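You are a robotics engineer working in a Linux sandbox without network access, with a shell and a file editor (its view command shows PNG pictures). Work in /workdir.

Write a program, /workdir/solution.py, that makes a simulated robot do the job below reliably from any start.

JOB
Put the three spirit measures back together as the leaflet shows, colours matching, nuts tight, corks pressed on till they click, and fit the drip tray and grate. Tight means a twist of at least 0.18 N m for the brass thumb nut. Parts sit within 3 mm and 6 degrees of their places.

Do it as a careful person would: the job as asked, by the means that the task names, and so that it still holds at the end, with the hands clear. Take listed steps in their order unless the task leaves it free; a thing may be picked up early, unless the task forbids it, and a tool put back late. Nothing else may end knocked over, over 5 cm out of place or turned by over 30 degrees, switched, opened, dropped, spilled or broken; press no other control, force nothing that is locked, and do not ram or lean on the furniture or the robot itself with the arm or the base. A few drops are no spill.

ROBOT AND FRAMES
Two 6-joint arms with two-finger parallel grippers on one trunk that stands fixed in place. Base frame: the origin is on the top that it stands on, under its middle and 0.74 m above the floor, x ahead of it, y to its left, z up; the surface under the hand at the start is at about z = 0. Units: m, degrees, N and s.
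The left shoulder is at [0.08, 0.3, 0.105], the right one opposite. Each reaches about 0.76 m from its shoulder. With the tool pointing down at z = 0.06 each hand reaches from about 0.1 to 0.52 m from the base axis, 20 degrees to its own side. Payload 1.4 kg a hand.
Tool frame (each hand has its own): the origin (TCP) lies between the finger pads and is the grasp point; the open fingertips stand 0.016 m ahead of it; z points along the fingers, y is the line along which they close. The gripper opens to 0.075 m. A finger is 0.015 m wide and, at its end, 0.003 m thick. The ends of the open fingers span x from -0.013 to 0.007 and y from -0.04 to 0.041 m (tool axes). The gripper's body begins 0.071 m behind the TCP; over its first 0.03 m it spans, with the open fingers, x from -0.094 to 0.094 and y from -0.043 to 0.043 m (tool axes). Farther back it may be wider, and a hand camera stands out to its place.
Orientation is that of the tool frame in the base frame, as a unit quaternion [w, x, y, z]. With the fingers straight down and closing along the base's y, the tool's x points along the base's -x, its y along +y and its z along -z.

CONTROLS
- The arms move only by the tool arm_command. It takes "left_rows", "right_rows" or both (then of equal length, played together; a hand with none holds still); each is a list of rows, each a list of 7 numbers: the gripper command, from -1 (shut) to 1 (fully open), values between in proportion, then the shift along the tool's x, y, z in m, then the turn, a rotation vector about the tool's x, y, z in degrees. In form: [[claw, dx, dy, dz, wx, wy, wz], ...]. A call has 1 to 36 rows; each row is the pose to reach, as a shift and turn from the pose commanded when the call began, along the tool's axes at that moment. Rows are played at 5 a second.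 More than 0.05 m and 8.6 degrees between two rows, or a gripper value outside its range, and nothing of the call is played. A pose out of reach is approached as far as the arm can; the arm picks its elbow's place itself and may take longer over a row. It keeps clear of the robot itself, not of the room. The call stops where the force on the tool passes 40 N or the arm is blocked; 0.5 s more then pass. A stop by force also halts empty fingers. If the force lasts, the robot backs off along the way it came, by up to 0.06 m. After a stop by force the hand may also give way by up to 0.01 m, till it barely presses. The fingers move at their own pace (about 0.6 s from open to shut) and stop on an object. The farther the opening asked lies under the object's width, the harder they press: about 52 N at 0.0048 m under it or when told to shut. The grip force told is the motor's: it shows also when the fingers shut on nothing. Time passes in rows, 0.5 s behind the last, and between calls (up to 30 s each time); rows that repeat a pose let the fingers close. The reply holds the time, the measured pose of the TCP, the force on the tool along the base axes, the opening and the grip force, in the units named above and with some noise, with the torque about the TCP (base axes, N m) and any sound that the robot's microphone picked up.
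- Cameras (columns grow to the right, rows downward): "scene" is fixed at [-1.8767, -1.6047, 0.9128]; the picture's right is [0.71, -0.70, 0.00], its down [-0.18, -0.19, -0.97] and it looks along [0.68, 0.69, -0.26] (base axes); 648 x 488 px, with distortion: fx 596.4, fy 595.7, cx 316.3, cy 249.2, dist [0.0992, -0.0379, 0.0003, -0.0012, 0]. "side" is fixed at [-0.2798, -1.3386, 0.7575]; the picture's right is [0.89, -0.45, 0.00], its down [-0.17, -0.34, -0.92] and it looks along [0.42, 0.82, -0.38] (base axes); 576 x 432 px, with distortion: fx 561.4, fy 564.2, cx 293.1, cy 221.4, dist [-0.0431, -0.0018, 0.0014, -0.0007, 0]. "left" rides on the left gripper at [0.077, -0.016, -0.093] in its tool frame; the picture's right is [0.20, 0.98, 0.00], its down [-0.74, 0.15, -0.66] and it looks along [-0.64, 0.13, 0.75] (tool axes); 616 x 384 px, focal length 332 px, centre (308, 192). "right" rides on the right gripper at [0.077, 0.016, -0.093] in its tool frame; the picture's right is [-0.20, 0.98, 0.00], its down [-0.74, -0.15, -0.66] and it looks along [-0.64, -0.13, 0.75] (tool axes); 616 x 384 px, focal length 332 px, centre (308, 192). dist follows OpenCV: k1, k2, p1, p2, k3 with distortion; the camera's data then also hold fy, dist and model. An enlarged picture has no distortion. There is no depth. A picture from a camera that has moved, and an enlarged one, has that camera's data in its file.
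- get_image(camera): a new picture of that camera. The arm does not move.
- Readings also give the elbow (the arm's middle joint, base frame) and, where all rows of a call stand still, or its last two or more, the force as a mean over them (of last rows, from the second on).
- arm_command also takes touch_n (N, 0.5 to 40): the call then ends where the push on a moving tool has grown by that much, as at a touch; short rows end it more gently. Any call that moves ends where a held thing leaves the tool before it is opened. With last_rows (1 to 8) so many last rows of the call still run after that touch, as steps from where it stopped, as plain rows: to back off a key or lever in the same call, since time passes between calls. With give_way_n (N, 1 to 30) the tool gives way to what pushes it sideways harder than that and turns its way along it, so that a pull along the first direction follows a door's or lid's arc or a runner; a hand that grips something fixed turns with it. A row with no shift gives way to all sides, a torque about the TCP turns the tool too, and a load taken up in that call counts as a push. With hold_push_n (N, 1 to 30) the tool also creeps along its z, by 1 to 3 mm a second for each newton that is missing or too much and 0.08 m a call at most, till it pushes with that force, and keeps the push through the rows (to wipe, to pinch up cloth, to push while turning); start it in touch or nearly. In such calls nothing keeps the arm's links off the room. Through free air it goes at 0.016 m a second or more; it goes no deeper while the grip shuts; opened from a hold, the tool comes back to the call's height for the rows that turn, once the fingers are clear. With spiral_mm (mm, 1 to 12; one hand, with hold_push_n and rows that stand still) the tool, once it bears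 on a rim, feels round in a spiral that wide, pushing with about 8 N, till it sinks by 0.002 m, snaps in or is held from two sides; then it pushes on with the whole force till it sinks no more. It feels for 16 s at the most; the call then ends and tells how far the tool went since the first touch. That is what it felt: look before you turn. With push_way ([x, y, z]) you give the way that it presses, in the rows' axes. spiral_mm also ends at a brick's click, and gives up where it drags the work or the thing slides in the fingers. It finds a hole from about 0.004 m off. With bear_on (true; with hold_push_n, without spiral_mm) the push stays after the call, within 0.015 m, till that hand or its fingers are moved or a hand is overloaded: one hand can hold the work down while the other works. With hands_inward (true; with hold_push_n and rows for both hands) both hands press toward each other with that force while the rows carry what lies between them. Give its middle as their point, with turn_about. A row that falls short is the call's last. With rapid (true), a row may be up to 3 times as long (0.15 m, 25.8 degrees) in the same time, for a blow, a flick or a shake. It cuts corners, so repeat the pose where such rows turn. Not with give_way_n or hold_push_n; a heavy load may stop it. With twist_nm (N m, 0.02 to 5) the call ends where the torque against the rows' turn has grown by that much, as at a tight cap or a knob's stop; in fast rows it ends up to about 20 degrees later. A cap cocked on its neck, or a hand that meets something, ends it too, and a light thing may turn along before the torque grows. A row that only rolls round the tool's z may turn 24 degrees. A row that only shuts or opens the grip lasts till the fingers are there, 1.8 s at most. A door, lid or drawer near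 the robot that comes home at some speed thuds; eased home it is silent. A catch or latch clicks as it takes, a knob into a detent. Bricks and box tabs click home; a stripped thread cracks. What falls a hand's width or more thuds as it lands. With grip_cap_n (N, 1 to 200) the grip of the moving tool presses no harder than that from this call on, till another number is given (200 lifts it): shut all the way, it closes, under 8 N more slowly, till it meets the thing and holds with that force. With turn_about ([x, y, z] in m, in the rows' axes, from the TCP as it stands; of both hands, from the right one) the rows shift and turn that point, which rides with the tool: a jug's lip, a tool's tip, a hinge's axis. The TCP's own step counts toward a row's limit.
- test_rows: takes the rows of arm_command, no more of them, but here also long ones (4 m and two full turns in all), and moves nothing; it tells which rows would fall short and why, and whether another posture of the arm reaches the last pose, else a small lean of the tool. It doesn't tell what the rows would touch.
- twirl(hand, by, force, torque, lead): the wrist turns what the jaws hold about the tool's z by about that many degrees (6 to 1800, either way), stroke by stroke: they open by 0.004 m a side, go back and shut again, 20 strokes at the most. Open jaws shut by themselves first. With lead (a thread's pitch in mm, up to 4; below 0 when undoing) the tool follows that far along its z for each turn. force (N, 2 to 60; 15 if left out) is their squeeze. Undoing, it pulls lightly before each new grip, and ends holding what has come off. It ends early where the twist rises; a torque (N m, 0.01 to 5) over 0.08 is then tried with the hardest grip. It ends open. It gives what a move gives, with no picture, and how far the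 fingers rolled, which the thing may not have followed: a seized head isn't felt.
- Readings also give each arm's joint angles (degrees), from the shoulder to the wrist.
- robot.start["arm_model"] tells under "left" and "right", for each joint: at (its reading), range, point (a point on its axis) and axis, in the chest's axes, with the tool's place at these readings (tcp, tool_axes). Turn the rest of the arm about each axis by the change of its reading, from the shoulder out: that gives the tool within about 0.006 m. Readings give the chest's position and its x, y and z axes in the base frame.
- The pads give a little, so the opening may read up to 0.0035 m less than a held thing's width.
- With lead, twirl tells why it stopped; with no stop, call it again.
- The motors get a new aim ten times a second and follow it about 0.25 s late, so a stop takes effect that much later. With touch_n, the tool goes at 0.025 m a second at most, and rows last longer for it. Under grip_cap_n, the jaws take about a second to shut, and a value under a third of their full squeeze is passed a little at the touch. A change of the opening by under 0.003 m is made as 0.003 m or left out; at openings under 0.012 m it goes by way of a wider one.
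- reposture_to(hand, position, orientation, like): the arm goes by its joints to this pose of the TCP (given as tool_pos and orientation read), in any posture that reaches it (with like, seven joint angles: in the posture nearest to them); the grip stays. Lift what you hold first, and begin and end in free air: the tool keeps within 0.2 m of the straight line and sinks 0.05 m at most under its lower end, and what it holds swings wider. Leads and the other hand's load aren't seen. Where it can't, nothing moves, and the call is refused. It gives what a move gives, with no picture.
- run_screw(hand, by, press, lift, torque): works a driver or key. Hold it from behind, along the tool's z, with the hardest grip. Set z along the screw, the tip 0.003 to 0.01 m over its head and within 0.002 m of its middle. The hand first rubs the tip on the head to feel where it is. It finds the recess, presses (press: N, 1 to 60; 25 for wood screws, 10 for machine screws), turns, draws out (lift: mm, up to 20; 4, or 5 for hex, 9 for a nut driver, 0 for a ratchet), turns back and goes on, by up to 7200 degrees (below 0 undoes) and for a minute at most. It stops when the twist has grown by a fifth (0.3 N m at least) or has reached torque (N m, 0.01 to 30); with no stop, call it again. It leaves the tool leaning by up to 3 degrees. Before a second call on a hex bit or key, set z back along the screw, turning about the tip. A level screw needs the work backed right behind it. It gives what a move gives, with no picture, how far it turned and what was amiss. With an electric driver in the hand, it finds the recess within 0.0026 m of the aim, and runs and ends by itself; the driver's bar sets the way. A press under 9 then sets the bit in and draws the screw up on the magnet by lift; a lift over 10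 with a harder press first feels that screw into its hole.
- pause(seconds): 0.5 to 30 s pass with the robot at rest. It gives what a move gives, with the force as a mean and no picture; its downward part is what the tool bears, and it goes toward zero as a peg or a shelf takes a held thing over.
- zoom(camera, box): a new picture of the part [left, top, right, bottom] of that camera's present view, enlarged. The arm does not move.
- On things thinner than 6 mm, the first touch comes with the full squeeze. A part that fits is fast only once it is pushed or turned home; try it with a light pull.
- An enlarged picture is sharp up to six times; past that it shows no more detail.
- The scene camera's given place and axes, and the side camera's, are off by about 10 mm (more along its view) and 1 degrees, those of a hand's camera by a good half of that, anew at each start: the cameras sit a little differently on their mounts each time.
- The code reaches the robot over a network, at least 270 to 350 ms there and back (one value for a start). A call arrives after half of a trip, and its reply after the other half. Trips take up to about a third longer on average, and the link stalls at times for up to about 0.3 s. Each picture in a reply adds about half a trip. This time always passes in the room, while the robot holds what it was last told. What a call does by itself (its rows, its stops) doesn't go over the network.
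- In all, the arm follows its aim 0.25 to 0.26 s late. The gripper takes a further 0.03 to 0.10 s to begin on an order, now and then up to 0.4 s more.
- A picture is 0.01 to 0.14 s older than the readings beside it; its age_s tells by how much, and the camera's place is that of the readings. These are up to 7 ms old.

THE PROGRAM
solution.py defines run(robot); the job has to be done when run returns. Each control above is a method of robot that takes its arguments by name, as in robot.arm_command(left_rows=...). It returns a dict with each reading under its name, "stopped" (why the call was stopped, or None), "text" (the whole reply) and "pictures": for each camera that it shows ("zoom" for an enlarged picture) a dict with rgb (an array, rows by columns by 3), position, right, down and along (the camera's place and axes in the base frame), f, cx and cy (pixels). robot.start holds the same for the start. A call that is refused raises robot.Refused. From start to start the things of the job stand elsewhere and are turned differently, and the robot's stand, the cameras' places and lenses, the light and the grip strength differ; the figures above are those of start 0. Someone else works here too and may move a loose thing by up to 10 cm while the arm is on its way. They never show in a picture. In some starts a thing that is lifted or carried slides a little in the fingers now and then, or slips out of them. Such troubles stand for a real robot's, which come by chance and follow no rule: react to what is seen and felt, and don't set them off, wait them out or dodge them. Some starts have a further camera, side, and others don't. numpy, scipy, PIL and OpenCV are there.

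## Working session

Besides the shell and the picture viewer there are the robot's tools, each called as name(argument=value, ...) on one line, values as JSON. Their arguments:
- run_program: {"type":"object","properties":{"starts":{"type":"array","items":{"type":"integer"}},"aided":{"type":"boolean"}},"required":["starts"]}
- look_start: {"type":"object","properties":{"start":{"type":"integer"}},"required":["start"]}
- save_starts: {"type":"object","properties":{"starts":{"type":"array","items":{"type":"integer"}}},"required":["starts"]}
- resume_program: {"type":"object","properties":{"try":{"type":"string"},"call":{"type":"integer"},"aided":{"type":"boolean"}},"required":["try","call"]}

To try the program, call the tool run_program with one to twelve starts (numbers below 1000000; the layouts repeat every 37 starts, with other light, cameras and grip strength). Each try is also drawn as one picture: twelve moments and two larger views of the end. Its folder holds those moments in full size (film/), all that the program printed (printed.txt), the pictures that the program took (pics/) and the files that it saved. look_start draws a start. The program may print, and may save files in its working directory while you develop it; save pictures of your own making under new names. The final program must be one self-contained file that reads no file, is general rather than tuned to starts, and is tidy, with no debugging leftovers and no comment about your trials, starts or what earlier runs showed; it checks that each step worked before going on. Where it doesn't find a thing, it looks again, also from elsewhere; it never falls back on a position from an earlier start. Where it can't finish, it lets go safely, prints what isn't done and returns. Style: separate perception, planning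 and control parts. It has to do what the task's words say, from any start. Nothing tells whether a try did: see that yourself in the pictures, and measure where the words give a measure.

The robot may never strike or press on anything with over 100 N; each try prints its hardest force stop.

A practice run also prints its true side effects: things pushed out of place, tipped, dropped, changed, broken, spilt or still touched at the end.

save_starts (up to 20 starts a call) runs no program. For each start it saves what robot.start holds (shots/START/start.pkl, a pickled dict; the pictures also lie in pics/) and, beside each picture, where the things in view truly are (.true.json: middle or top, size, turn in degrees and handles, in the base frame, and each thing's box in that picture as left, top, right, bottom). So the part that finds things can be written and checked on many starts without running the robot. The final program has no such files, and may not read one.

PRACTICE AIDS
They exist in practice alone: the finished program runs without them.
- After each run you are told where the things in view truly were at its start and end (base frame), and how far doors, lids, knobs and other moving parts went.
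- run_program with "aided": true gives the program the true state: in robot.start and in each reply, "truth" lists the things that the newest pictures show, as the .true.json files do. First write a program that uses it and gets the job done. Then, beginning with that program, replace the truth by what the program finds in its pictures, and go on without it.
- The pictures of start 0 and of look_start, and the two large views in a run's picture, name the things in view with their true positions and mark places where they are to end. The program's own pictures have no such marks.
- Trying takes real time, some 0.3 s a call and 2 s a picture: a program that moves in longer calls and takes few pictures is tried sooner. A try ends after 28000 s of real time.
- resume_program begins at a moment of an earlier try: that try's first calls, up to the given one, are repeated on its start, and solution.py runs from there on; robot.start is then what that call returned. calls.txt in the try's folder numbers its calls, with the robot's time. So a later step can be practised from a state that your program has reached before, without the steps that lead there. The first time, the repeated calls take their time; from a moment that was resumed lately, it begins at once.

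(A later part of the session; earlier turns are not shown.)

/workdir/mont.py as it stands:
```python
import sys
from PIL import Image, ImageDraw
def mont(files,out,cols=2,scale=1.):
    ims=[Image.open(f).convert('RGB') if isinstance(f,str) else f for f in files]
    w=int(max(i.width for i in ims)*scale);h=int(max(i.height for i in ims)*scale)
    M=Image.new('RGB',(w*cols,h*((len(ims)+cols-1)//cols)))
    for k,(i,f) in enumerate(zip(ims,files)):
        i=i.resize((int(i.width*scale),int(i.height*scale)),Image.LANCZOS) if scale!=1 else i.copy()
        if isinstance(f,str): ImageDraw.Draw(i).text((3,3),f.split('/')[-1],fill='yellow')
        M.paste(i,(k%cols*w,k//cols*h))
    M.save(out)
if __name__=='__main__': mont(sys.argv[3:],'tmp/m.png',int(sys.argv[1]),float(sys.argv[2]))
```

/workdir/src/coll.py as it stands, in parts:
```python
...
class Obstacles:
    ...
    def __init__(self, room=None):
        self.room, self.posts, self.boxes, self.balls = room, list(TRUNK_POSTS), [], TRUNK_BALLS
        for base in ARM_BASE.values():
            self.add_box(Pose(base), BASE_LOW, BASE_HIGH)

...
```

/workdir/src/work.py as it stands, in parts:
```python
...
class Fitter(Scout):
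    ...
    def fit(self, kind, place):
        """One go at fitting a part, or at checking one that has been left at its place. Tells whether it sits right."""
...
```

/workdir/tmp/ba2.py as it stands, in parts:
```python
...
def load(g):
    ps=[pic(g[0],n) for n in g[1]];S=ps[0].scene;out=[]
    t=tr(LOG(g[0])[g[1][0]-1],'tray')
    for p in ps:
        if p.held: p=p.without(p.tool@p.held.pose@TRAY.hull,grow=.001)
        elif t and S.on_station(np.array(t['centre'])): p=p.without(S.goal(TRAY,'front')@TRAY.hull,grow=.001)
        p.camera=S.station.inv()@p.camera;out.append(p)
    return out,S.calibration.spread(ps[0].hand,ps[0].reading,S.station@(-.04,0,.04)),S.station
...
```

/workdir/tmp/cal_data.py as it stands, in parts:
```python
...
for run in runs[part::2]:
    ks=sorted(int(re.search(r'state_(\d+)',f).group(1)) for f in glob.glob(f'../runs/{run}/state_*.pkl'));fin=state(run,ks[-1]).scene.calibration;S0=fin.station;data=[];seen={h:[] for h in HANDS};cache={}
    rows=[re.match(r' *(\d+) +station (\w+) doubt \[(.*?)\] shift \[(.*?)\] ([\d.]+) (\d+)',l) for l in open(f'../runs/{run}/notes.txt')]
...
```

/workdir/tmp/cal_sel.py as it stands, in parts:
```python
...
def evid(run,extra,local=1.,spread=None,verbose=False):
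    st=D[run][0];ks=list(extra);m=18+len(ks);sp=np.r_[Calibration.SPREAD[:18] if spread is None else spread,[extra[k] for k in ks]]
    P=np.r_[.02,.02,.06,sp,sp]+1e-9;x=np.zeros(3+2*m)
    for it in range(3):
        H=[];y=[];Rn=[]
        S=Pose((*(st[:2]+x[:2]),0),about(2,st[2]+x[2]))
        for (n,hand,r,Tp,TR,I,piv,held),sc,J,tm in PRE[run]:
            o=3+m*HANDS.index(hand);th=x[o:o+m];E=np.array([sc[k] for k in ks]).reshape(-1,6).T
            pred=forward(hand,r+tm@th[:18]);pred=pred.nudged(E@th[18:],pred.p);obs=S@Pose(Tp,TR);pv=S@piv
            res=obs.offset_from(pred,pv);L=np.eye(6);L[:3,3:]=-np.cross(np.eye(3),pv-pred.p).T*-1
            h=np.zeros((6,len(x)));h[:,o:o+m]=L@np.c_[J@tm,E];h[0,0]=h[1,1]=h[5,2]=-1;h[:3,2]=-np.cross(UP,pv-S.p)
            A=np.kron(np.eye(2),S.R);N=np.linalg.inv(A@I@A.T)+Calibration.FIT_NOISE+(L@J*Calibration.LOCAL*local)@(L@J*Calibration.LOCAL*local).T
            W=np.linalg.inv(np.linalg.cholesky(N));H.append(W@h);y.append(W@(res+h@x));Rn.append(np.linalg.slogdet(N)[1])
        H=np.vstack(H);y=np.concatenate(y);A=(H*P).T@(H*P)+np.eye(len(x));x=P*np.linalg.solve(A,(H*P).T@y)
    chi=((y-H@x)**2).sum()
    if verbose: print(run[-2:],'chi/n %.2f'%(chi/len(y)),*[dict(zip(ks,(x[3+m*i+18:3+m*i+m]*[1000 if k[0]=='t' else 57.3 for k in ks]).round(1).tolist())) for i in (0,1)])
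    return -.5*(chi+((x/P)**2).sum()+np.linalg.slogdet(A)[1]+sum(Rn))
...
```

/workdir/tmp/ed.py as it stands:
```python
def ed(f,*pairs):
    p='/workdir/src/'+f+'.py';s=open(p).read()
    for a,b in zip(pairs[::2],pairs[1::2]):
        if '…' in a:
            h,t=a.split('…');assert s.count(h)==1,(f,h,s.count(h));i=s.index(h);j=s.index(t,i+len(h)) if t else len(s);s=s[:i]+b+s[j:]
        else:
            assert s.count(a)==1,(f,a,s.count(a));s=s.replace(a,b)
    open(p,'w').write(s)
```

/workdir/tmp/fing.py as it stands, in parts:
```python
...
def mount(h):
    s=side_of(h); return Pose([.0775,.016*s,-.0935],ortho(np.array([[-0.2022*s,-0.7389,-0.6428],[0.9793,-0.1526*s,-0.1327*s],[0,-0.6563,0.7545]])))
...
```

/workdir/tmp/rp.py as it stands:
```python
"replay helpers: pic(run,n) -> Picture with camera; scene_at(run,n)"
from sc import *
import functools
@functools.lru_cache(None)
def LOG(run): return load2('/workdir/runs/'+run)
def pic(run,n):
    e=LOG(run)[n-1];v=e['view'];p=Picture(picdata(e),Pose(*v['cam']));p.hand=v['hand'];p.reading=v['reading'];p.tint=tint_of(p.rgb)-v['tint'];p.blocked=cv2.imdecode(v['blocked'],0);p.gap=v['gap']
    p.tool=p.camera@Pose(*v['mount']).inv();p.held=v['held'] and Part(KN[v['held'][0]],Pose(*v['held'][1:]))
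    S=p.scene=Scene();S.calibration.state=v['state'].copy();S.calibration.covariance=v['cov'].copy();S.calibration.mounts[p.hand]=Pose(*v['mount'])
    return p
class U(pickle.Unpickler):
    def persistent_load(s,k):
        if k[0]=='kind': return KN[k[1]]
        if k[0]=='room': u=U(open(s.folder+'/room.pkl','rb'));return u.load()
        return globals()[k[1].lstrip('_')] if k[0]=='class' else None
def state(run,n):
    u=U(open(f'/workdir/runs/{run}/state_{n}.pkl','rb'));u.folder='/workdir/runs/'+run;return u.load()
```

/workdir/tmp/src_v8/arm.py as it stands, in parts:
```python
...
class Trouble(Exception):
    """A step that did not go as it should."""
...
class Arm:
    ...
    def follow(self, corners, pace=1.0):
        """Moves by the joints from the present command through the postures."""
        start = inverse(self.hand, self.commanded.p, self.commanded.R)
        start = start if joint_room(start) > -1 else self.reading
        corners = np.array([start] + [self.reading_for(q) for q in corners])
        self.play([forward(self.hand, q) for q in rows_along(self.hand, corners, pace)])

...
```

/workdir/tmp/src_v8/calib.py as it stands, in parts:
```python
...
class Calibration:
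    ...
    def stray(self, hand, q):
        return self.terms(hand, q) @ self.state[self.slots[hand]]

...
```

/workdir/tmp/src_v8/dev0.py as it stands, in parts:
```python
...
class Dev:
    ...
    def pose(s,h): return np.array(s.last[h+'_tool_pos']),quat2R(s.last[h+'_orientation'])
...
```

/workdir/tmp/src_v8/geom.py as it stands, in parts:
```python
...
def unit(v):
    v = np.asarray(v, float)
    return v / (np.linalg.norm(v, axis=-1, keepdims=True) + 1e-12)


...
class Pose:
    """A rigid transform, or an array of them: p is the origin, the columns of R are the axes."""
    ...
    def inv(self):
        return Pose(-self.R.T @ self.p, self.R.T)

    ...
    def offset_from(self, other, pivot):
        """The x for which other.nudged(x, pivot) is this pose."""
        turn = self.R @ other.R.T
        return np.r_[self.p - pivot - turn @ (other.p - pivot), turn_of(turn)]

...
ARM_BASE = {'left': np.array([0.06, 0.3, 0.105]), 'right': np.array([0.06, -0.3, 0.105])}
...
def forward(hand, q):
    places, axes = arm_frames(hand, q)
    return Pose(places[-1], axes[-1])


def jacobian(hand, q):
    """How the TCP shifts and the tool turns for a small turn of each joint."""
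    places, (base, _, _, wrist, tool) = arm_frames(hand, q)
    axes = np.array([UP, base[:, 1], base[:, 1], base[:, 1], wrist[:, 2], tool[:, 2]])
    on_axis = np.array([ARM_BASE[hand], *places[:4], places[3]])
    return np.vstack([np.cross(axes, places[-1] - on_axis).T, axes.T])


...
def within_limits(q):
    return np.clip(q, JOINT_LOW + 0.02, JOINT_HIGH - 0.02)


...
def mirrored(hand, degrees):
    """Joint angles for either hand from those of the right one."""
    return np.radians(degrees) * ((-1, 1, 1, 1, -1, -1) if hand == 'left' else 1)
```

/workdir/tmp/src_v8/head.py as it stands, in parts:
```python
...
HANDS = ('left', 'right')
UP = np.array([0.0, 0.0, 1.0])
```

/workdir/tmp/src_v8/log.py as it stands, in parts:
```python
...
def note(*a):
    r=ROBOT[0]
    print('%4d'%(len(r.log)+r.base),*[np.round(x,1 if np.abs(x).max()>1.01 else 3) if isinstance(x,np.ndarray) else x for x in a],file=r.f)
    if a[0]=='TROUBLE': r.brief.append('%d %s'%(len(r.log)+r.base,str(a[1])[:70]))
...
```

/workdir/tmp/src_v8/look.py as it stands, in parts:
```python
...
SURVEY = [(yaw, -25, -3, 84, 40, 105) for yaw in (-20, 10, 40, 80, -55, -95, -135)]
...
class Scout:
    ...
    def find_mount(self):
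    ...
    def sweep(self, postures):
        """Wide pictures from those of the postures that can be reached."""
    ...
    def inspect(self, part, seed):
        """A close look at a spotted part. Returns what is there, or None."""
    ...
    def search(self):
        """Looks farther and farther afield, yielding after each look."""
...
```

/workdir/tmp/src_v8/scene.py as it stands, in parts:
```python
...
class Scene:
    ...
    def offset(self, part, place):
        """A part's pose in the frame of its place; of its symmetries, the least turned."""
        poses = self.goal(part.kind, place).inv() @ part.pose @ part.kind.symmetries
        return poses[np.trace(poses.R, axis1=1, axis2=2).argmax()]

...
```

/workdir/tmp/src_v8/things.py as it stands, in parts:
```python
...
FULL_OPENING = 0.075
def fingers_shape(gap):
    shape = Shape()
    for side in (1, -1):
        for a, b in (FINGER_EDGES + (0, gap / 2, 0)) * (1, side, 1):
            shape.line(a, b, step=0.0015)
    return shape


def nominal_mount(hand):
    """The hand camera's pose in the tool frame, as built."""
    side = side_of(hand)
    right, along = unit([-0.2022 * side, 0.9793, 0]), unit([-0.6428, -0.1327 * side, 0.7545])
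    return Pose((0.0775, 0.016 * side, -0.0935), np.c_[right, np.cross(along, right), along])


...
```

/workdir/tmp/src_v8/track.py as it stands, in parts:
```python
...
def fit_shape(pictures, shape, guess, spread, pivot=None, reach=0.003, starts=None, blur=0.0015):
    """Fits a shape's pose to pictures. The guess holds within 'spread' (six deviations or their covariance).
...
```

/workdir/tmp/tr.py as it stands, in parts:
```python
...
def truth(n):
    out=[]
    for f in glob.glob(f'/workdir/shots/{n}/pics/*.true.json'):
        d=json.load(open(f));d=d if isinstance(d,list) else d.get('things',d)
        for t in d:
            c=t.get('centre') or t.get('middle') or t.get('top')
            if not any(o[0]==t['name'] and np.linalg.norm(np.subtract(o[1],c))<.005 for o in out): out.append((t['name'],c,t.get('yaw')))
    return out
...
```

```bash
cd /workdir/tmp; cat sc.py | head -40; cat tr.py; python3 - <<'E'
import pickle,glob,numpy as np
for f in sorted(glob.glob('/workdir/shots/*/start.pkl'),key=lambda f:int(f.split('/')[-2]))[:30:3]:
    s=pickle.load(open(f,'rb'));print(f.split('/')[-2],s['chest position'],np.round(s['chest axes'],3)[0],s['arm_model']['left'][0] if isinstance(s['arm_model']['left'],list) else str(s['arm_model']['left'])[:200])
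E
```

```text
import sys;sys.path.insert(0,'/workdir');sys.path.insert(0,'/workdir/tmp')
from devlib import *
globals().update(libs())
KN={k.name:k for k in NEEDED}
def scenes():
    for run,d in pickle.load(open('/workdir/tmp/scenes.pkl','rb')).items():
        S=Scene();S.calibration.state[:3]=d['station'];S.loose=[Part(KN[n],Pose(p,R),t) for n,p,R,t in d['loose'] if t>.23]
        R=S.room=Room.__new__(Room);R.field=d['field'];R.height=d['height'];R.ground=Ground.__new__(Ground);R.ground.__dict__.update(d['ground']);R.ground.frame=Pose(*d['frame'])
        W=Fitter.__new__(Fitter);W.scene=S
        yield run[-7:],S,W
import json,glob,sys,numpy as np
def truth(n):
    out=[]
    for f in glob.glob(f'/workdir/shots/{n}/pics/*.true.json'):
        d=json.load(open(f));d=d if isinstance(d,list) else d.get('things',d)
        for t in d:
            c=t.get('centre') or t.get('middle') or t.get('top')
            if not any(o[0]==t['name'] and np.linalg.norm(np.subtract(o[1],c))<.005 for o in out): out.append((t['name'],c,t.get('yaw')))
    return out
if __name__=='__main__':
  for n in sys.argv[1:]:
    print(n,'; '.join('%s %.3f %.3f%s'%(a.split()[-1][:5],*c[:2],' y%d'%y if 'drip' in a else '') for a,c,y in sorted(truth(n),key=lambda t:t[0].split()[-1])))
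0 [0.0001, -0.0001, 0.1051] [1. 0. 0.] {'at': [0.46, 25.26, 0.0, 75.84, 79.54, 89.56, 0.47], 'range': [[-148.0, 173.0], [-88.0, 118.0], [0.0, 0.0], [2.0, 175.0], [-88.0, 88.0], [2.0, 178.0], [-118.0, 118.0]], 'point': [[0.06, 0.3, -0.0409]
3 [-0.0, -0.0, 0.1049] [1. 0. 0.] {'at': [0.56, 4.3, 0.0, 100.08, 76.22, 89.63, 0.63], 'range': [[-148.0, 173.0], [-88.0, 118.0], [0.0, 0.0], [2.0, 175.0], [-88.0, 88.0], [2.0, 178.0], [-118.0, 118.0]], 'point': [[0.06, 0.3, -0.0409],
6 [0.0002, 0.0, 0.1051] [1. 0. 0.] {'at': [0.47, 25.32, 0.0, 75.96, 80.16, 89.66, 0.51], 'range': [[-148.0, 173.0], [-88.0, 118.0], [0.0, 0.0], [2.0, 175.0], [-88.0, 88.0], [2.0, 178.0], [-118.0, 118.0]], 'point': [[0.06, 0.3, -0.0409]
9 [-0.0001, -0.0001, 0.1051] [1. 0. 0.] {'at': [-0.05, 25.3, 0.0, 76.17, 79.88, 89.67, -0.05], 'range': [[-148.0, 173.0], [-88.0, 118.0], [0.0, 0.0], [2.0, 175.0], [-88.0, 88.0], [2.0, 178.0], [-118.0, 118.0]], 'point': [[0.06, 0.3, -0.0409
12 [-0.0001, 0.0001, 0.105] [1. 0. 0.] {'at': [0.46, 25.28, 0.0, 76.0, 79.81, 89.62, 0.49], 'range': [[-148.0, 173.0], [-88.0, 118.0], [0.0, 0.0], [2.0, 175.0], [-88.0, 88.0], [2.0, 178.0], [-118.0, 118.0]], 'point': [[0.06, 0.3, -0.0409],
15 [0.0002, -0.0003, 0.105] [1. 0. 0.] {'at': [0.42, 25.18, 0.0, 76.17, 79.46, 89.74, 0.58], 'range': [[-148.0, 173.0], [-88.0, 118.0], [0.0, 0.0], [2.0, 175.0], [-88.0, 88.0], [2.0, 178.0], [-118.0, 118.0]], 'point': [[0.06, 0.3, -0.0409]
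18 [-0.0, -0.0, 0.105] [1. 0. 0.] {'at': [0.48, 25.75, 0.0, 70.58, 84.4, 89.54, 0.45], 'range': [[-148.0, 173.0], [-88.0, 118.0], [0.0, 0.0], [2.0, 175.0], [-88.0, 88.0], [2.0, 178.0], [-118.0, 118.0]], 'point': [[0.06, 0.3, -0.0409],
21 [-0.0001, -0.0001, 0.1049] [1. 0. 0.] {'at': [0.44, 25.32, 0.0, 75.04, 80.23, 89.62, 0.59], 'range': [[-148.0, 173.0], [-88.0, 118.0], [0.0, 0.0], [2.0, 175.0], [-88.0, 88.0], [2.0, 178.0], [-118.0, 118.0]], 'point': [[0.06, 0.3, -0.0409]
26 [0.0001, -0.0, 0.1051] [1. 0. 0.] {'at': [0.46, 25.27, 0.0, 75.98, 79.67, 89.75, 0.62], 'range': [[-148.0, 173.0], [-88.0, 118.0], [0.0, 0.0], [2.0, 175.0], [-88.0, 88.0], [2.0, 178.0], [-118.0, 118.0]], 'point': [[0.06, 0.3, -0.0409]
29 [0.0001, -0.0001, 0.1049] [1. 0. 0.] {'at': [-62.13, 21.6, 0.0, 81.86, 76.1, 90.54, -61.87], 'range': [[-148.0, 173.0], [-88.0, 118.0], [0.0, 0.0], [2.0, 175.0], [-88.0, 88.0], [2.0, 178.0], [-118.0, 118.0]], 'point': [[0.06, 0.3, -0.040
```

```bash
cd /workdir/tmp; cat > cal_sel3.py <<'E'
from cal_sel import *
r=np.radians
cur=dict(tx_base=.011,ty_base=.003,tz_base=.002,ry_base=r(.8),tx_tool=.002,ty_tool=.001,tz_tool=.002,rx_tool=r(.2),ry_tool=r(.4))
sp=np.radians([.5,.5,.5,2.5,2.5,2.5,0,.04,.04,.35,.35,.35,0,0,0,.15,.15,.15])
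for x in D: evid(x,cur,.4,sp,True)
print(sum(evid(x,cur,.4,sp) for x in D))
E
OMP_NUM_THREADS=1 python3 cal_sel3.py
```

```text
22 chi/n 0.62 {'tx_base': -13.9, 'ty_base': 0.8, 'tz_base': 1.0, 'ry_base': -0.5, 'tx_tool': 1.5, 'ty_tool': -0.3, 'tz_tool': -1.5, 'rx_tool': -0.0, 'ry_tool': 0.2} {'tx_base': 13.7, 'ty_base': -1.1, 'tz_base': -3.0, 'ry_base': -0.7, 'tx_tool': 2.6, 'ty_tool': -0.2, 'tz_tool': -1.1, 'rx_tool': -0.2, 'ry_tool': -0.3}
24 chi/n 0.68 {'tx_base': -12.0, 'ty_base': 0.8, 'tz_base': -0.7, 'ry_base': -0.3, 'tx_tool': 1.9, 'ty_tool': 0.2, 'tz_tool': -0.7, 'rx_tool': 0.1, 'ry_tool': 0.1} {'tx_base': 10.5, 'ty_base': -1.0, 'tz_base': -1.2, 'ry_base': -0.9, 'tx_tool': 2.1, 'ty_tool': -0.1, 'tz_tool': -1.2, 'rx_tool': 0.0, 'ry_tool': 0.0}
31 chi/n 0.58 {'tx_base': 6.3, 'ty_base': 3.3, 'tz_base': -0.5, 'ry_base': -0.7, 'tx_tool': 2.3, 'ty_tool': -0.6, 'tz_tool': -1.9, 'rx_tool': -0.1, 'ry_tool': 0.1} {'tx_base': -4.0, 'ty_base': -3.1, 'tz_base': 0.0, 'ry_base': -1.5, 'tx_tool': 1.9, 'ty_tool': -0.1, 'tz_tool': -1.6, 'rx_tool': -0.0, 'ry_tool': 0.2}
45 chi/n 0.87 {'tx_base': -0.5, 'ty_base': -1.4, 'tz_base': -1.4, 'ry_base': -0.6, 'tx_tool': 2.5, 'ty_tool': -0.4, 'tz_tool': -0.9, 'rx_tool': -0.1, 'ry_tool': -0.5} {'tx_base': 1.0, 'ty_base': 1.3, 'tz_base': 0.6, 'ry_base': -0.7, 'tx_tool': 3.4, 'ty_tool': 0.7, 'tz_tool': 0.5, 'rx_tool': 0.4, 'ry_tool': -0.8}
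52 chi/n 0.68 {'tx_base': 1.9, 'ty_base': -1.5, 'tz_base': -1.4, 'ry_base': -0.7, 'tx_tool': 0.5, 'ty_tool': 0.3, 'tz_tool': -1.2, 'rx_tool': 0.0, 'ry_tool': 0.8} {'tx_base': -0.8, 'ty_base': 1.5, 'tz_base': -0.3, 'ry_base': -1.1, 'tx_tool': 1.9, 'ty_tool': -0.2, 'tz_tool': -1.2, 'rx_tool': -0.3, 'ry_tool': -0.0}
23 chi/n 0.65 {'tx_base': 7.3, 'ty_base': 2.0, 'tz_base': -3.4, 'ry_base': -1.1, 'tx_tool': 2.7, 'ty_tool': 0.0, 'tz_tool': -0.5, 'rx_tool': -0.0, 'ry_tool': -0.3} {'tx_base': -6.2, 'ty_base': -1.8, 'tz_base': -1.1, 'ry_base': -0.5, 'tx_tool': 1.7, 'ty_tool': 0.8, 'tz_tool': -1.7, 'rx_tool': 0.3, 'ry_tool': 0.2}
27 chi/n 1.28 {'tx_base': 0.6, 'ty_base': -3.4, 'tz_base': -1.5, 'ry_base': -0.5, 'tx_tool': 2.1, 'ty_tool': 0.6, 'tz_tool': -1.8, 'rx_tool': 0.2, 'ry_tool': 0.2} {'tx_base': -1.3, 'ty_base': 3.3, 'tz_base': 0.6, 'ry_base': -0.7, 'tx_tool': -1.5, 'ty_tool': -2.8, 'tz_tool': 3.8, 'rx_tool': -0.4, 'ry_tool': 0.5}
30 chi/n 0.50 {'tx_base': -7.0, 'ty_base': 0.2, 'tz_base': -0.0, 'ry_base': -0.7, 'tx_tool': 1.3, 'ty_tool': 0.3, 'tz_tool': -0.0, 'rx_tool': 0.1, 'ry_tool': 0.2} {'tx_base': 8.2, 'ty_base': -0.2, 'tz_base': -3.7, 'ry_base': -1.4, 'tx_tool': 1.5, 'ty_tool': -0.0, 'tz_tool': -0.3, 'rx_tool': -0.1, 'ry_tool': 0.1}
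50 chi/n 0.20 {'tx_base': 5.5, 'ty_base': 0.5, 'tz_base': -2.0, 'ry_base': -0.3, 'tx_tool': 2.2, 'ty_tool': -0.3, 'tz_tool': 0.9, 'rx_tool': -0.4, 'ry_tool': -0.4} {'tx_base': -6.5, 'ty_base': -0.4, 'tz_base': -1.2, 'ry_base': -0.1, 'tx_tool': 2.0, 'ty_tool': 0.6, 'tz_tool': 0.2, 'rx_tool': -0.2, 'ry_tool': 0.5}
54 chi/n 0.62 {'tx_base': 9.0, 'ty_base': 0.7, 'tz_base': -1.5, 'ry_base': -0.7, 'tx_tool': 1.5, 'ty_tool': -0.2, 'tz_tool': -0.4, 'rx_tool': -0.2, 'ry_tool': 0.1} {'tx_base': -7.4, 'ty_base': -0.4, 'tz_base': -1.2, 'ry_base': -1.4, 'tx_tool': 2.0, 'ty_tool': -0.5, 'tz_tool': -1.0, 'rx_tool': -0.3, 'ry_tool': 0.1}
7218.151908398021
```

```bash
cd /workdir/tmp; ls ../runs/035_start24 | grep -v state_ ; python3 - <<'E'
from tr import truth
for n in (24,27,30):
    print(n,[(a,c,y) for a,c,y in truth(n) if not any(k in a for k in ('ring','nut','cork','float','head','tube'))])
E
cat > cal_sel4.py <<'E'
from cal_sel import *
import cal_sel,inspect
src=inspect.getsource(evid).replace("    chi=((y-H@x)**2).sum()","    chi=((y-H@x)**2).sum();print(run,'station',(st[:2]+x[:2]).round(4),np.degrees(st[2]+x[2]).round(2),'yaws',np.degrees(x[[3,3+m]]).round(2))")
exec(src)
r=np.radians
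cur=dict(tx_base=.011,ty_base=.003,tz_base=.002,ry_base=r(.8),tx_tool=.002,ty_tool=.001,tz_tool=.002,rx_tool=r(.2),ry_tool=r(.4))
sp=np.radians([.5,.5,.5,2.5,2.5,2.5,0,.04,.04,.35,.35,.35,0,0,0,.15,.15,.15])
for x in D:
    evid(x,cur,.4,sp)
    c=dict(cur);c['tx_base']=.0005;s=sp.copy();s[0]=r(2);evid(x,c,.4,s)
E
OMP_NUM_THREADS=1 python3 cal_sel4.py
```

```text
calls.txt
film
film.png
log.pkl
notes.txt
pics
printed.txt
room.pkl
solution.py
24 [('black drip tray', [0.547, 0.032, 0.009], -84.0), ('steel drip grate', [0.342, -0.733, 0.013], -147.0)]
27 [('black drip tray', [0.56, 0.146, 0.009], 55.0), ('steel drip grate', [0.462, -0.148, 0.013], 96.0)]
30 [('black drip tray', [0.384, 0.285, 0.009], 92.0), ('steel drip grate', [0.348, -0.349, 0.013], -88.0)]
035_start22 station [ 0.3449 -0.0975] 0.17 yaws [-0.24 -0.04]
035_start22 station [ 0.3403 -0.1104] -2.44 yaws [-2.84 -2.66]
035_start24 station [ 0.3485 -0.251 ] -0.16 yaws [-0.12 -0.08]
035_start24 station [ 0.3397 -0.2616] -2.29 yaws [-2.25 -2.22]
035_start31 station [ 0.3528 -0.1529] -0.38 yaws [ 0.37 -0.39]
035_start31 station [ 0.3543 -0.148 ] 0.55 yaws [1.33 0.53]
033_start45 station [ 0.3493 -0.1547] -0.48 yaws [ 0.01 -0.04]
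033_start45 station [ 0.3487 -0.1554] -0.62 yaws [-0.12 -0.18]
033_start52 station [ 0.3445 -0.0476] 0.37 yaws [-0.13  0.22]
033_start52 station [ 0.3441 -0.0463] 0.62 yaws [0.12 0.49]
035_start23 station [ 0.34   -0.0523] -0.21 yaws [ 0.47 -0.27]
035_start23 station [ 0.3406 -0.0461] 1.05 yaws [1.77 0.98]
035_start27 station [0.342  0.0457] -0.03 yaws [0.01 0.63]
035_start27 station [0.3423 0.0468] 0.18 yaws [0.22 0.84]
035_start30 station [ 0.2404 -0.0548] -0.44 yaws [-0.36  0.31]
035_start30 station [ 0.2383 -0.0593] -1.87 yaws [-1.8  -1.11]
033_start50 station [0.3457 0.1512] -0.02 yaws [ 0.29 -0.1 ]
033_start50 station [0.3432 0.1569] 1.14 yaws [1.46 1.03]
033_start54 station [ 0.3413 -0.054 ] -0.21 yaws [ 0.74 -0.59]
033_start54 station [ 0.342  -0.0465] 1.31 yaws [2.32 0.92]
```

```bash
cd /workdir/tmp; cat > mt.py <<'E'
from rp import *
import glob,re
for d in sorted(glob.glob('/workdir/runs/03[35]_start*')):
    st=sorted(int(re.search(r'state_(\d+)',f).group(1)) for f in glob.glob(d+'/state_*.pkl'))
    if not st: continue
    W=state(d.split('/')[-1],st[-1]);c=W.scene.calibration
    print(d[-2:],*[(c.mounts[h].offset_from(nominal_mount(h),nominal_mount(h).p)*np.repeat((1000,57.3),3)).round(1) for h in HANDS],[np.degrees(c.state[c.slots[h]][:6]).round(1) for h in HANDS])
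E
python3 mt.py
```

```text
45 [-2.5  1.3  5.6 -0.2  0.   0.1] [-6.8  5.1 -2.7  0.2 -0.1 -0.1] [array([-0.2, -0.6, -1.2, -2.4, -1. , -1.3]), array([ 0.1, -0.8, -1.9, -0.8, -2.7,  0.2])]
47 [ 3.7  0.2 -1.4 -0.3  0.   0.2] [-1.2  2.4  5.9  0.   0.  -0. ] [array([-1.5, -2. ,  0.8, -1.8,  1.7, -5.3]), array([-1.1, -0.7, -0.8,  1.4, -0.4,  1.2])]
48 [ 2.5 -3.9 -2.1 -0.   0.  -0.1] [-6.2 -1.6  7.2  0.   0.   0. ] [array([ 0.1, -0.3,  0.1,  2.1,  0.4,  1.4]), array([ 0.3, -0.5,  0.3,  0.9, -0.2,  0.2])]
49 [-9.4 -2.2 -1.3  0.  -0.  -0. ] [-6.1 -1.6  4.  -0.2 -0.   0.2] [array([-0.3, -0.2, -1.2, -0.4,  2.3,  0.7]), array([-0.1, -0.7, -0.9, -0.8,  0.1,  1.7])]
50 [-5.  -2.4  1.3 -0.1 -0.   0.1] [ 1.4 -1.1  1.9  0.1  0.1 -0. ] [array([ 1.3, -0.9, -0.2,  1.1, -0.2, -0.8]), array([ 1.1, -0.9,  0.2, -1.7, -0.4,  3.1])]
51 [ 1.7  1.2  3.  -0.2  0.1  0.2] [-3.3  0.1  5.6 -0.  -0.   0. ] [array([0.4, 0.2, 0. , 1.2, 0.1, 3.3]), array([-0.2, -0.5,  2. , -1.4,  1.5, -1.6])]
52 [-1.  -1.   0.2  0.1  0.1 -0.1] [-5.9  2.2  8.5 -0.1  0.   0. ] [array([-0.1,  0.5, -0.4,  0.6,  2.6,  1. ]), array([ 0.9,  0. , -1.4, -0.7, -0.5, -0.7])]
53 [ 3.5 -0.7 -3.4 -0.2  0.   0.2] [ 7.4 -5.2 -9.8 -0.1  0.   0.1] [array([-1.4, -0.3, -0.8, -1. ,  1. ,  0.3]), array([-0.9,  0. , -0.3,  2. , -1.6,  0.7])]
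54 [-7.3 -3.1  5.3 -0.   0.   0. ] [-3.3  3.7  2.7 -0.1  0.   0. ] [array([ 2.7, -0.4,  0.6,  1.7, -2.9,  0.2]), array([ 1.4,  0.1, -0.8, -1.4,  0.6, -4. ])]
55 [-7.4 -2.1  2.1 -0.1 -0.1  0.1] [-10.1   2.4   2.8   0.1  -0.   -0.2] [array([ 0.1, -0.4, -1.2, -3.7,  1.2, -1.3]), array([ 0.9,  0.5, -0.6, -4.8, -0.8, -3.1])]
20 [ 3.6 -6.8 -4.5 -0.1 -0.   0.1] [-11.5  -7.7   4.6  -0.   -0.    0. ] [array([-1.1, -0.5, -2.2, -1. , -0.2, -0.5]), array([-0.9, -0.9, -0.3,  1.7, -1.1,  2.5])]
21 [-3.9  3.9  6.8 -0.   0.1 -0.1] [ 6.  -0.5 -5.1 -0.1  0.1  0.1] [array([-3.2, -0.8, -0.3, -4.9, -0.2,  1.4]), array([-2.4, -0.2, -1. ,  2.8, -1.7,  0. ])]
22 [ 1.1 -3.9  0.3 -0.1  0.   0. ] [-1.6 -1.6 -2.6 -0.1  0.   0.1] [array([-2.5, -1. , -0.3, -3.3,  0.9, -0.5]), array([-2.7, -0.5, -1.3,  2.7,  0.9,  1.3])]
23 [-6.7 -1.8  4.6  0.  -0.  -0. ] [ 2.4  2.7 -0.3  0.2  0.  -0.2] [array([ 1.8, -1.5, -0. ,  1.9, -2.5,  1.7]), array([ 1.1, -0.1, -0.4, -0.1, -0.6,  1. ])]
24 [ 2.1 -3.5  3.5  0.1  0.  -0.1] [ 1.9  4.9 -2.9 -0.2  0.   0.1] [array([-1.9, -1.1,  0. , -3.8,  0. , -0.3]), array([-2.2, -0.2, -0.9,  1.2, -0.1,  1.3])]
25 [ 7.9 -2.9 -5.4  0.   0.1  0. ] [ 0.7  4.7  2.1 -0.1  0.   0.1] [array([-1.4, -0.3, -0.5, -1.7,  1. , -0.3]), array([-1. ,  0.3, -0.8,  1.8, -0.6,  0.6])]
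26 [-6.1 -3.4  1.7  0.  -0.   0. ] [ 0.1  4.9 -4.5 -0.2  0.   0.1] [array([-0.5, -0.6, -0.9,  0.4,  2. ,  2.6]), array([ 0.6, -0.2, -0.6, -0.4, -1.7,  4.1])]
27 [ 6.  -4.6  1.   0.2  0.1 -0.2] [-10.3  -0.7  -0.1  -0.   -0.    0.1] [array([-1.8, -1.8,  1.7, -2.6,  1.4, -3.1]), array([ 1. , -0.8,  2. , -1.6, -3.3, -5.3])]
28 [ 1.4 -4.5 -2.4  0.3  0.  -0.1] [-2.3 -0.7  3.2 -0.1  0.   0.1] [array([-1. , -0.1, -1.2, -1. , -1.9, -2.9]), array([-1.5, -0.7,  0.4,  1. , -2.8,  1.7])]
30 [ 0.5 -3.8  1.4  0.1  0.  -0.1] [ 5.4 -7.3 -5.2 -0.   0.   0.2] [array([-1.2, -0.2, -0.6, -1.3, -0.6, -1.9]), array([-0.7, -0.2,  0.6,  1.8, -3.3, -1.5])]
31 [-5.4  4.5  1.6 -0.1  0.   0.1] [ 4.7  1.4 -6.1 -0.1  0.1  0.1] [array([ 2.1, -1.3,  1.2, -1.8, -2.5, -1.9]), array([ 0.6,  0. , -0.4, -3.3,  0.6,  0.7])]
```

```bash
cd /workdir/tmp; cat > mt2.py <<'E'
from rp import *
import glob,re
for d in sorted(glob.glob('/workdir/runs/03[35]_start*')):
    run=d.split('/')[-1];L=LOG(run);out=[]
    for n in [i+1 for i,e in enumerate(L[:40]) if e['name']=='zoom']:
        p=pic(run,n);hand=p.hand;p.camera=mount=nominal_mount(hand);p.blocked[:]=0;shape=fingers_shape(FULL_OPENING)
        res=[]
        sight=unit(np.array([0,0,.005])-mount.p)
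        for depth in np.arange(-.016,.0161,.004):
            f=fit_shape([p],shape,Pose(),[.006]*3+[.004]*3,mount.p,reach=.016,starts=[Pose(sight*depth)],blur=.001)
            m=f.pose.inv()@mount;res.append((round(f.support,2),round(float((m.p-mount.p)@sight*1000),1)))
        out.append((hand[0],p.gap,sorted(set(res),reverse=True)[:4]))
    print(run[-2:],*out,flush=True)
E
OMP_NUM_THREADS=1 python3 mt2.py
```

```text
45 ('l', 0.0751, [(np.float64(0.87), 6.0), (np.float64(0.5), -0.7), (np.float64(0.49), 13.6), (np.float64(0.48), -5.2)]) ('r', 0.0751, [(np.float64(0.87), 1.5), (np.float64(0.6), -6.6), (np.float64(0.6), -8.3), (np.float64(0.55), -14.3)])
47 ('l', 0.0749, [(np.float64(0.84), -3.3), (np.float64(0.54), -11.6), (np.float64(0.54), -13.8), (np.float64(0.5), 3.6)]) ('r', 0.0749, [(np.float64(0.96), 5.1), (np.float64(0.85), 5.2), (np.float64(0.59), 11.4), (np.float64(0.58), -11.4)])
48 ('l', 0.0751, [(np.float64(0.93), -3.7), (np.float64(0.62), -0.5), (np.float64(0.6), 4.5), (np.float64(0.58), -10.8)]) ('r', 0.0751, [(np.float64(0.92), 9.6), (np.float64(0.65), 14.0), (np.float64(0.62), 2.6), (np.float64(0.58), 1.0)])
49 ('l', 0.0751, [(np.float64(0.93), 4.5), (np.float64(0.57), -3.5), (np.float64(0.55), -1.0), (np.float64(0.55), -5.0)]) ('r', 0.0751, [(np.float64(0.84), 7.1), (np.float64(0.84), 7.0), (np.float64(0.63), 10.6), (np.float64(0.62), 14.5)])
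50 ('l', 0.075, [(np.float64(0.9), 3.7), (np.float64(0.54), -4.8), (np.float64(0.54), -6.1), (np.float64(0.51), 10.3)]) ('r', 0.075, [(np.float64(0.85), 0.8), (np.float64(0.64), -7.8), (np.float64(0.61), -4.2), (np.float64(0.61), -11.1)])
51 ('l', 0.0749, [(np.float64(0.85), 1.4), (np.float64(0.56), -7.9), (np.float64(0.53), -5.6), (np.float64(0.53), -9.7)]) ('r', 0.0749, [(np.float64(0.94), 12.7), (np.float64(0.68), 6.8), (np.float64(0.67), 3.6), (np.float64(0.63), 1.1)])
52 ('l', 0.075, [(np.float64(0.88), 0.6), (np.float64(0.6), 7.3), (np.float64(0.58), 10.5), (np.float64(0.55), -3.6)]) ('r', 0.075, [(np.float64(0.93), 10.0), (np.float64(0.56), 2.5), (np.float64(0.55), 0.7), (np.float64(0.54), 15.2)])
53 ('l', 0.0751, [(np.float64(0.89), -4.9), (np.float64(0.6), -11.2), (np.float64(0.54), -13.8), (np.float64(0.5), 0.1)]) ('r', 0.0751, [(np.float64(0.85), -11.6), (np.float64(0.57), -13.5), (np.float64(0.56), -2.2), (np.float64(0.56), -3.7)])
54 ('l', 0.075, [(np.float64(0.93), 8.2), (np.float64(0.59), 1.4), (np.float64(0.58), 0.5), (np.float64(0.56), -1.3)]) ('r', 0.075, [(np.float64(0.88), 3.7), (np.float64(0.62), -4.1), (np.float64(0.6), 0.6), (np.float64(0.59), -6.9)])
55 ('l', 0.075, [(np.float64(0.92), 5.9), (np.float64(0.57), 11.2), (np.float64(0.56), -1.3), (np.float64(0.53), 14.6)]) ('r', 0.075, [(np.float64(0.9), 8.1), (np.float64(0.89), 8.1), (np.float64(0.59), 0.1), (np.float64(0.57), 3.8)])
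20 ('l', 0.075, [(np.float64(0.88), -6.6), (np.float64(0.54), 0.5), (np.float64(0.54), -14.9), (np.float64(0.51), 3.5)]) ('r', 0.075, [(np.float64(0.89), 11.6), (np.float64(0.65), 3.7), (np.float64(0.64), 7.5), (np.float64(0.61), -0.0)])
21 ('l', 0.0749, [(np.float64(0.87), 8.2), (np.float64(0.6), 13.7), (np.float64(0.55), -0.2), (np.float64(0.54), 3.6)]) ('r', 0.0749, [(np.float64(0.88), -7.6), (np.float64(0.64), -4.0), (np.float64(0.6), -0.2), (np.float64(0.56), 4.0)])
22 ('l', 0.0749, [(np.float64(0.94), -0.9), (np.float64(0.59), 4.4), (np.float64(0.59), -7.9), (np.float64(0.57), -9.6)]) ('r', 0.0749, [(np.float64(0.87), -0.9), (np.float64(0.59), 11.4), (np.float64(0.59), -8.4), (np.float64(0.59), -10.4)])
23 ('l', 0.0749, [(np.float64(0.96), 7.4), (np.float64(0.6), -1.9), (np.float64(0.59), -2.5), (np.float64(0.56), 10.9)]) ('r', 0.0749, [(np.float64(0.82), -2.0), (np.float64(0.63), -11.6), (np.float64(0.6), -15.5), (np.float64(0.59), -8.3)])
24 ('l', 0.075, [(np.float64(0.93), 1.0), (np.float64(0.53), 10.7), (np.float64(0.53), 7.7), (np.float64(0.53), -4.1)]) ('r', 0.075, [(np.float64(0.8), -4.1), (np.float64(0.56), -16.1), (np.float64(0.55), -1.6), (np.float64(0.52), -11.0)])
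25 ('l', 0.0751, [(np.float64(0.82), -9.4), (np.float64(0.49), -15.8), (np.float64(0.46), -3.0), (np.float64(0.45), 6.1)]) ('r', 0.0751, [(np.float64(0.89), 0.6), (np.float64(0.52), -7.6), (np.float64(0.52), -9.2), (np.float64(0.52), -10.7)])
26 ('l', 0.0751, [(np.float64(0.92), 4.6), (np.float64(0.55), -4.4), (np.float64(0.53), -0.8), (np.float64(0.53), -7.3)]) ('r', 0.0751, [(np.float64(0.88), -4.2), (np.float64(0.62), -1.5), (np.float64(0.59), 3.3), (np.float64(0.56), 13.9)])
27 ('l', 0.0749, [(np.float64(0.88), -3.5), (np.float64(0.75), -2.8), (np.float64(0.6), -11.2), (np.float64(0.59), 4.0)]) ('r', 0.0749, [(np.float64(0.89), 13.9), (np.float64(0.76), 7.2), (np.float64(0.75), 4.7), (np.float64(0.61), 0.3)])
28 ('l', 0.075, [(np.float64(0.74), -3.3), (np.float64(0.73), -3.2), (np.float64(0.51), 7.1), (np.float64(0.51), 3.7)]) ('r', 0.075, [(np.float64(0.88), 4.0), (np.float64(0.59), 14.6), (np.float64(0.59), 11.3), (np.float64(0.59), 7.6)])
29
30 ('l', 0.075, [(np.float64(0.93), 0.3), (np.float64(0.56), -7.8), (np.float64(0.54), 7.6), (np.float64(0.53), 10.7)]) ('r', 0.075, [(np.float64(0.86), -6.4), (np.float64(0.63), -16.1), (np.float64(0.62), -0.3), (np.float64(0.62), -11.6)])
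31 ('l', 0.075, [(np.float64(0.9), 5.2), (np.float64(0.55), 10.4), (np.float64(0.55), -2.3), (np.float64(0.55), -3.8)]) ('r', 0.075, [(np.float64(0.81), -7.8), (np.float64(0.58), -15.7), (np.float64(0.49), 10.6), (np.float64(0.49), 7.4)])
```

```bash
cd /workdir/tmp; cp -r ../src src_v9; cat > e1.py <<'E'
from ed import ed
ed('calib',
'class Calibration:…    def __init__(self):',
'''def mounting_effects(hand, q):
    """The joint turns that do the same to the tool as small errors in how the arm and the hand are mounted.

    Those are: the arm's shifts aside and up, the hand's three shifts, the arm's pitch and the hand's two tilts."""
    tool, aside = forward(hand, q), np.array([0.0, 1.0, 0.0])
    eye = tool @ nominal_mount(hand).p
    screws = [np.r_[shift, 0, 0, 0] for shift in (aside, UP, *tool.R.T)]
    screws += [np.r_[np.cross(axis, tool.p - pivot), axis]
               for axis, pivot in ((aside, ARM_BASE[hand] * (1, 1, 0)), (tool.R[:, 0], eye), (tool.R[:, 1], eye))]
    weights = np.repeat((1, 0.2), 3)[:, None]
    joints = weights * jacobian(hand, q)
    return np.linalg.solve(joints.T @ joints + 0.012 ** 2 * np.eye(6), joints.T @ (weights * np.transpose(screws)))


class Calibration:
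    """A Kalman filter for the station's place and for how the links stray from the joint readings.

    Each joint has an offset, a give under gravity and a play; then come the errors of mounting, and for each
    joint a part that holds for the present posture only. Both arms' first joints may share an offset."""

    LOCAL = np.radians([0.12, 0.15, 0.15, 0.22, 0.22, 0.22])
    SPREAD = np.r_[np.radians([0.6, 0.6, 0.6, 2.5, 2.5, 2.5, 0, 0.06, 0.06, 0.45, 0.45, 0.45, 0, 0, 0, 0.2, 0.2, 0.2]),
                   0.003, 0.002, 0.0015, 0.001, 0.0015, np.radians([0.5, 0.3, 0.4]), LOCAL]
    USUAL = np.r_[np.zeros(18), 0, -0.001, 0.002, 0, -0.001, np.radians(-0.7), np.zeros(8)]
    SHARED_YAW = np.radians(1.8)
    FIT_NOISE = np.diag([0.00015] * 3 + [0.001] * 3) ** 2

''',
'''        self.state = np.zeros(3 + 2 * size)
''','''        self.state = np.r_[np.zeros(3), self.USUAL, self.USUAL]
''',
'''        self.mounts = {''','''        self.covariance[np.ix_(*[(3, 3 + size)] * 2)] += self.SHARED_YAW ** 2
        self.mounts = {''',
'np.diag(np.tanh(load / 0.1)), np.eye(6)])','np.diag(np.tanh(load / 0.1)), mounting_effects(hand, q), np.eye(6)])',
'def fit_mount(hand, pictures):…','''def fit_mount(hand, picture):
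    """Where the camera sits on the hand, and how well that fits a picture of the open fingers set in the tool frame."""
    mount, shape = nominal_mount(hand), fingers_shape(FULL_OPENING)
    starts = [Pose(unit(-mount.p) * depth) for depth in np.arange(-0.021, 0.022, 0.003)]
    fits = [fit_shape([picture], shape, Pose(), [0.006] * 3 + [0.004] * 3, mount.p, 0.018, [start], 0.001) for start in starts]
    best = max(fits, key=lambda fit: fit.support)
    return best.pose.inv() @ mount, best.support
''')
ed('look','    def find_mount(self):…    def sweep(','''    def find_mount(self):
        arm, fits = self.arm, []
        for posture in SURVEY[:3]:
            arm.follow([mirrored(arm.hand, posture)])
            picture = arm.picture(arm.pose @ (0, 0, 0.005), 0.065)
            picture.camera, picture.blocked[:] = nominal_mount(arm.hand), 0
            fits.append(fit_mount(arm.hand, picture))
            if fits[-1][1] > 0.78:
                break
        mount, support = max(fits, key=lambda fit: fit[1])
        note('mount', arm.hand, (mount.p - nominal_mount(arm.hand).p) * 1000, [round(fit[1], 2) for fit in fits])
        if support < 0.55:
            raise Trouble(f'the {arm.hand} camera does not make out its fingers')
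        self.scene.calibration.mounts[arm.hand] = mount

''')
ed('arm','''        return within_limits(posture - self.calibration.stray(self.hand, posture))
''','''        rough = posture - self.calibration.stray(self.hand, posture)
        return within_limits(posture - self.calibration.stray(self.hand, rough))
''')
E
python3 e1.py; cat devlib.py | head -30; cat > mt3.py <<'E'
from rp import *
import glob,re,time
for d in sorted(glob.glob('/workdir/runs/03[35]_start*')):
    run=d.split('/')[-1];L=LOG(run);out=[]
    for n in [i+1 for i,e in enumerate(L[:40]) if e['name']=='zoom']:
        p=pic(run,n);hand=p.hand;p.camera=mount=nominal_mount(hand);p.blocked[:]=0
        t=time.time();m,s=fit_mount(hand,p);out.append((hand[0],round(float(s),2),round(float((m.p-mount.p)@unit(-mount.p)*1000),1),round(time.time()-t,1)))
    print(run[-2:],*out,flush=True)
E
OMP_NUM_THREADS=1 python3 mt3.py
```

```text
45 ('l', 0.87, 6.0, 0.3) ('r', 0.87, 1.6, 0.3)
47 ('l', 0.84, -3.4, 0.3) ('r', 0.96, 5.0, 0.3)
48 ('l', 0.93, -3.7, 0.3) ('r', 0.92, 9.7, 0.3)
49 ('l', 0.93, 4.7, 0.3) ('r', 0.84, 7.1, 0.3)
50 ('l', 0.9, 3.8, 0.3) ('r', 0.85, 0.7, 0.3)
51 ('l', 0.85, 1.4, 0.3) ('r', 0.94, 12.7, 0.3)
52 ('l', 0.88, 0.6, 0.3) ('r', 0.93, 9.9, 0.3)
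53 ('l', 0.89, -4.9, 0.3) ('r', 0.85, -11.5, 0.3)
54 ('l', 0.93, 8.3, 0.3) ('r', 0.88, 3.7, 0.3)
55 ('l', 0.92, 6.0, 0.3) ('r', 0.9, 8.3, 0.3)
20 ('l', 0.88, -6.6, 0.3) ('r', 0.89, 11.8, 0.3)
21 ('l', 0.87, 8.2, 0.3) ('r', 0.88, -7.6, 0.3)
22 ('l', 0.94, -0.9, 0.3) ('r', 0.87, -0.8, 0.3)
23 ('l', 0.96, 7.5, 0.3) ('r', 0.82, -2.1, 0.3)
24 ('l', 0.93, 0.9, 0.3) ('r', 0.8, -4.1, 0.3)
25 ('l', 0.82, -9.5, 0.3) ('r', 0.89, 0.5, 0.3)
26 ('l', 0.92, 4.7, 0.3) ('r', 0.88, -4.1, 0.3)
27 ('l', 0.88, -3.6, 0.3) ('r', 0.89, 14.1, 0.3)
28 ('l', 0.74, -3.3, 0.3) ('r', 0.88, 4.0, 0.3)
29
30 ('l', 0.93, 0.2, 0.3) ('r', 0.86, -6.4, 0.3)
31 ('l', 0.9, 5.3, 0.3) ('r', 0.81, -7.8, 0.3)cat: devlib.py: No such file or directory
```

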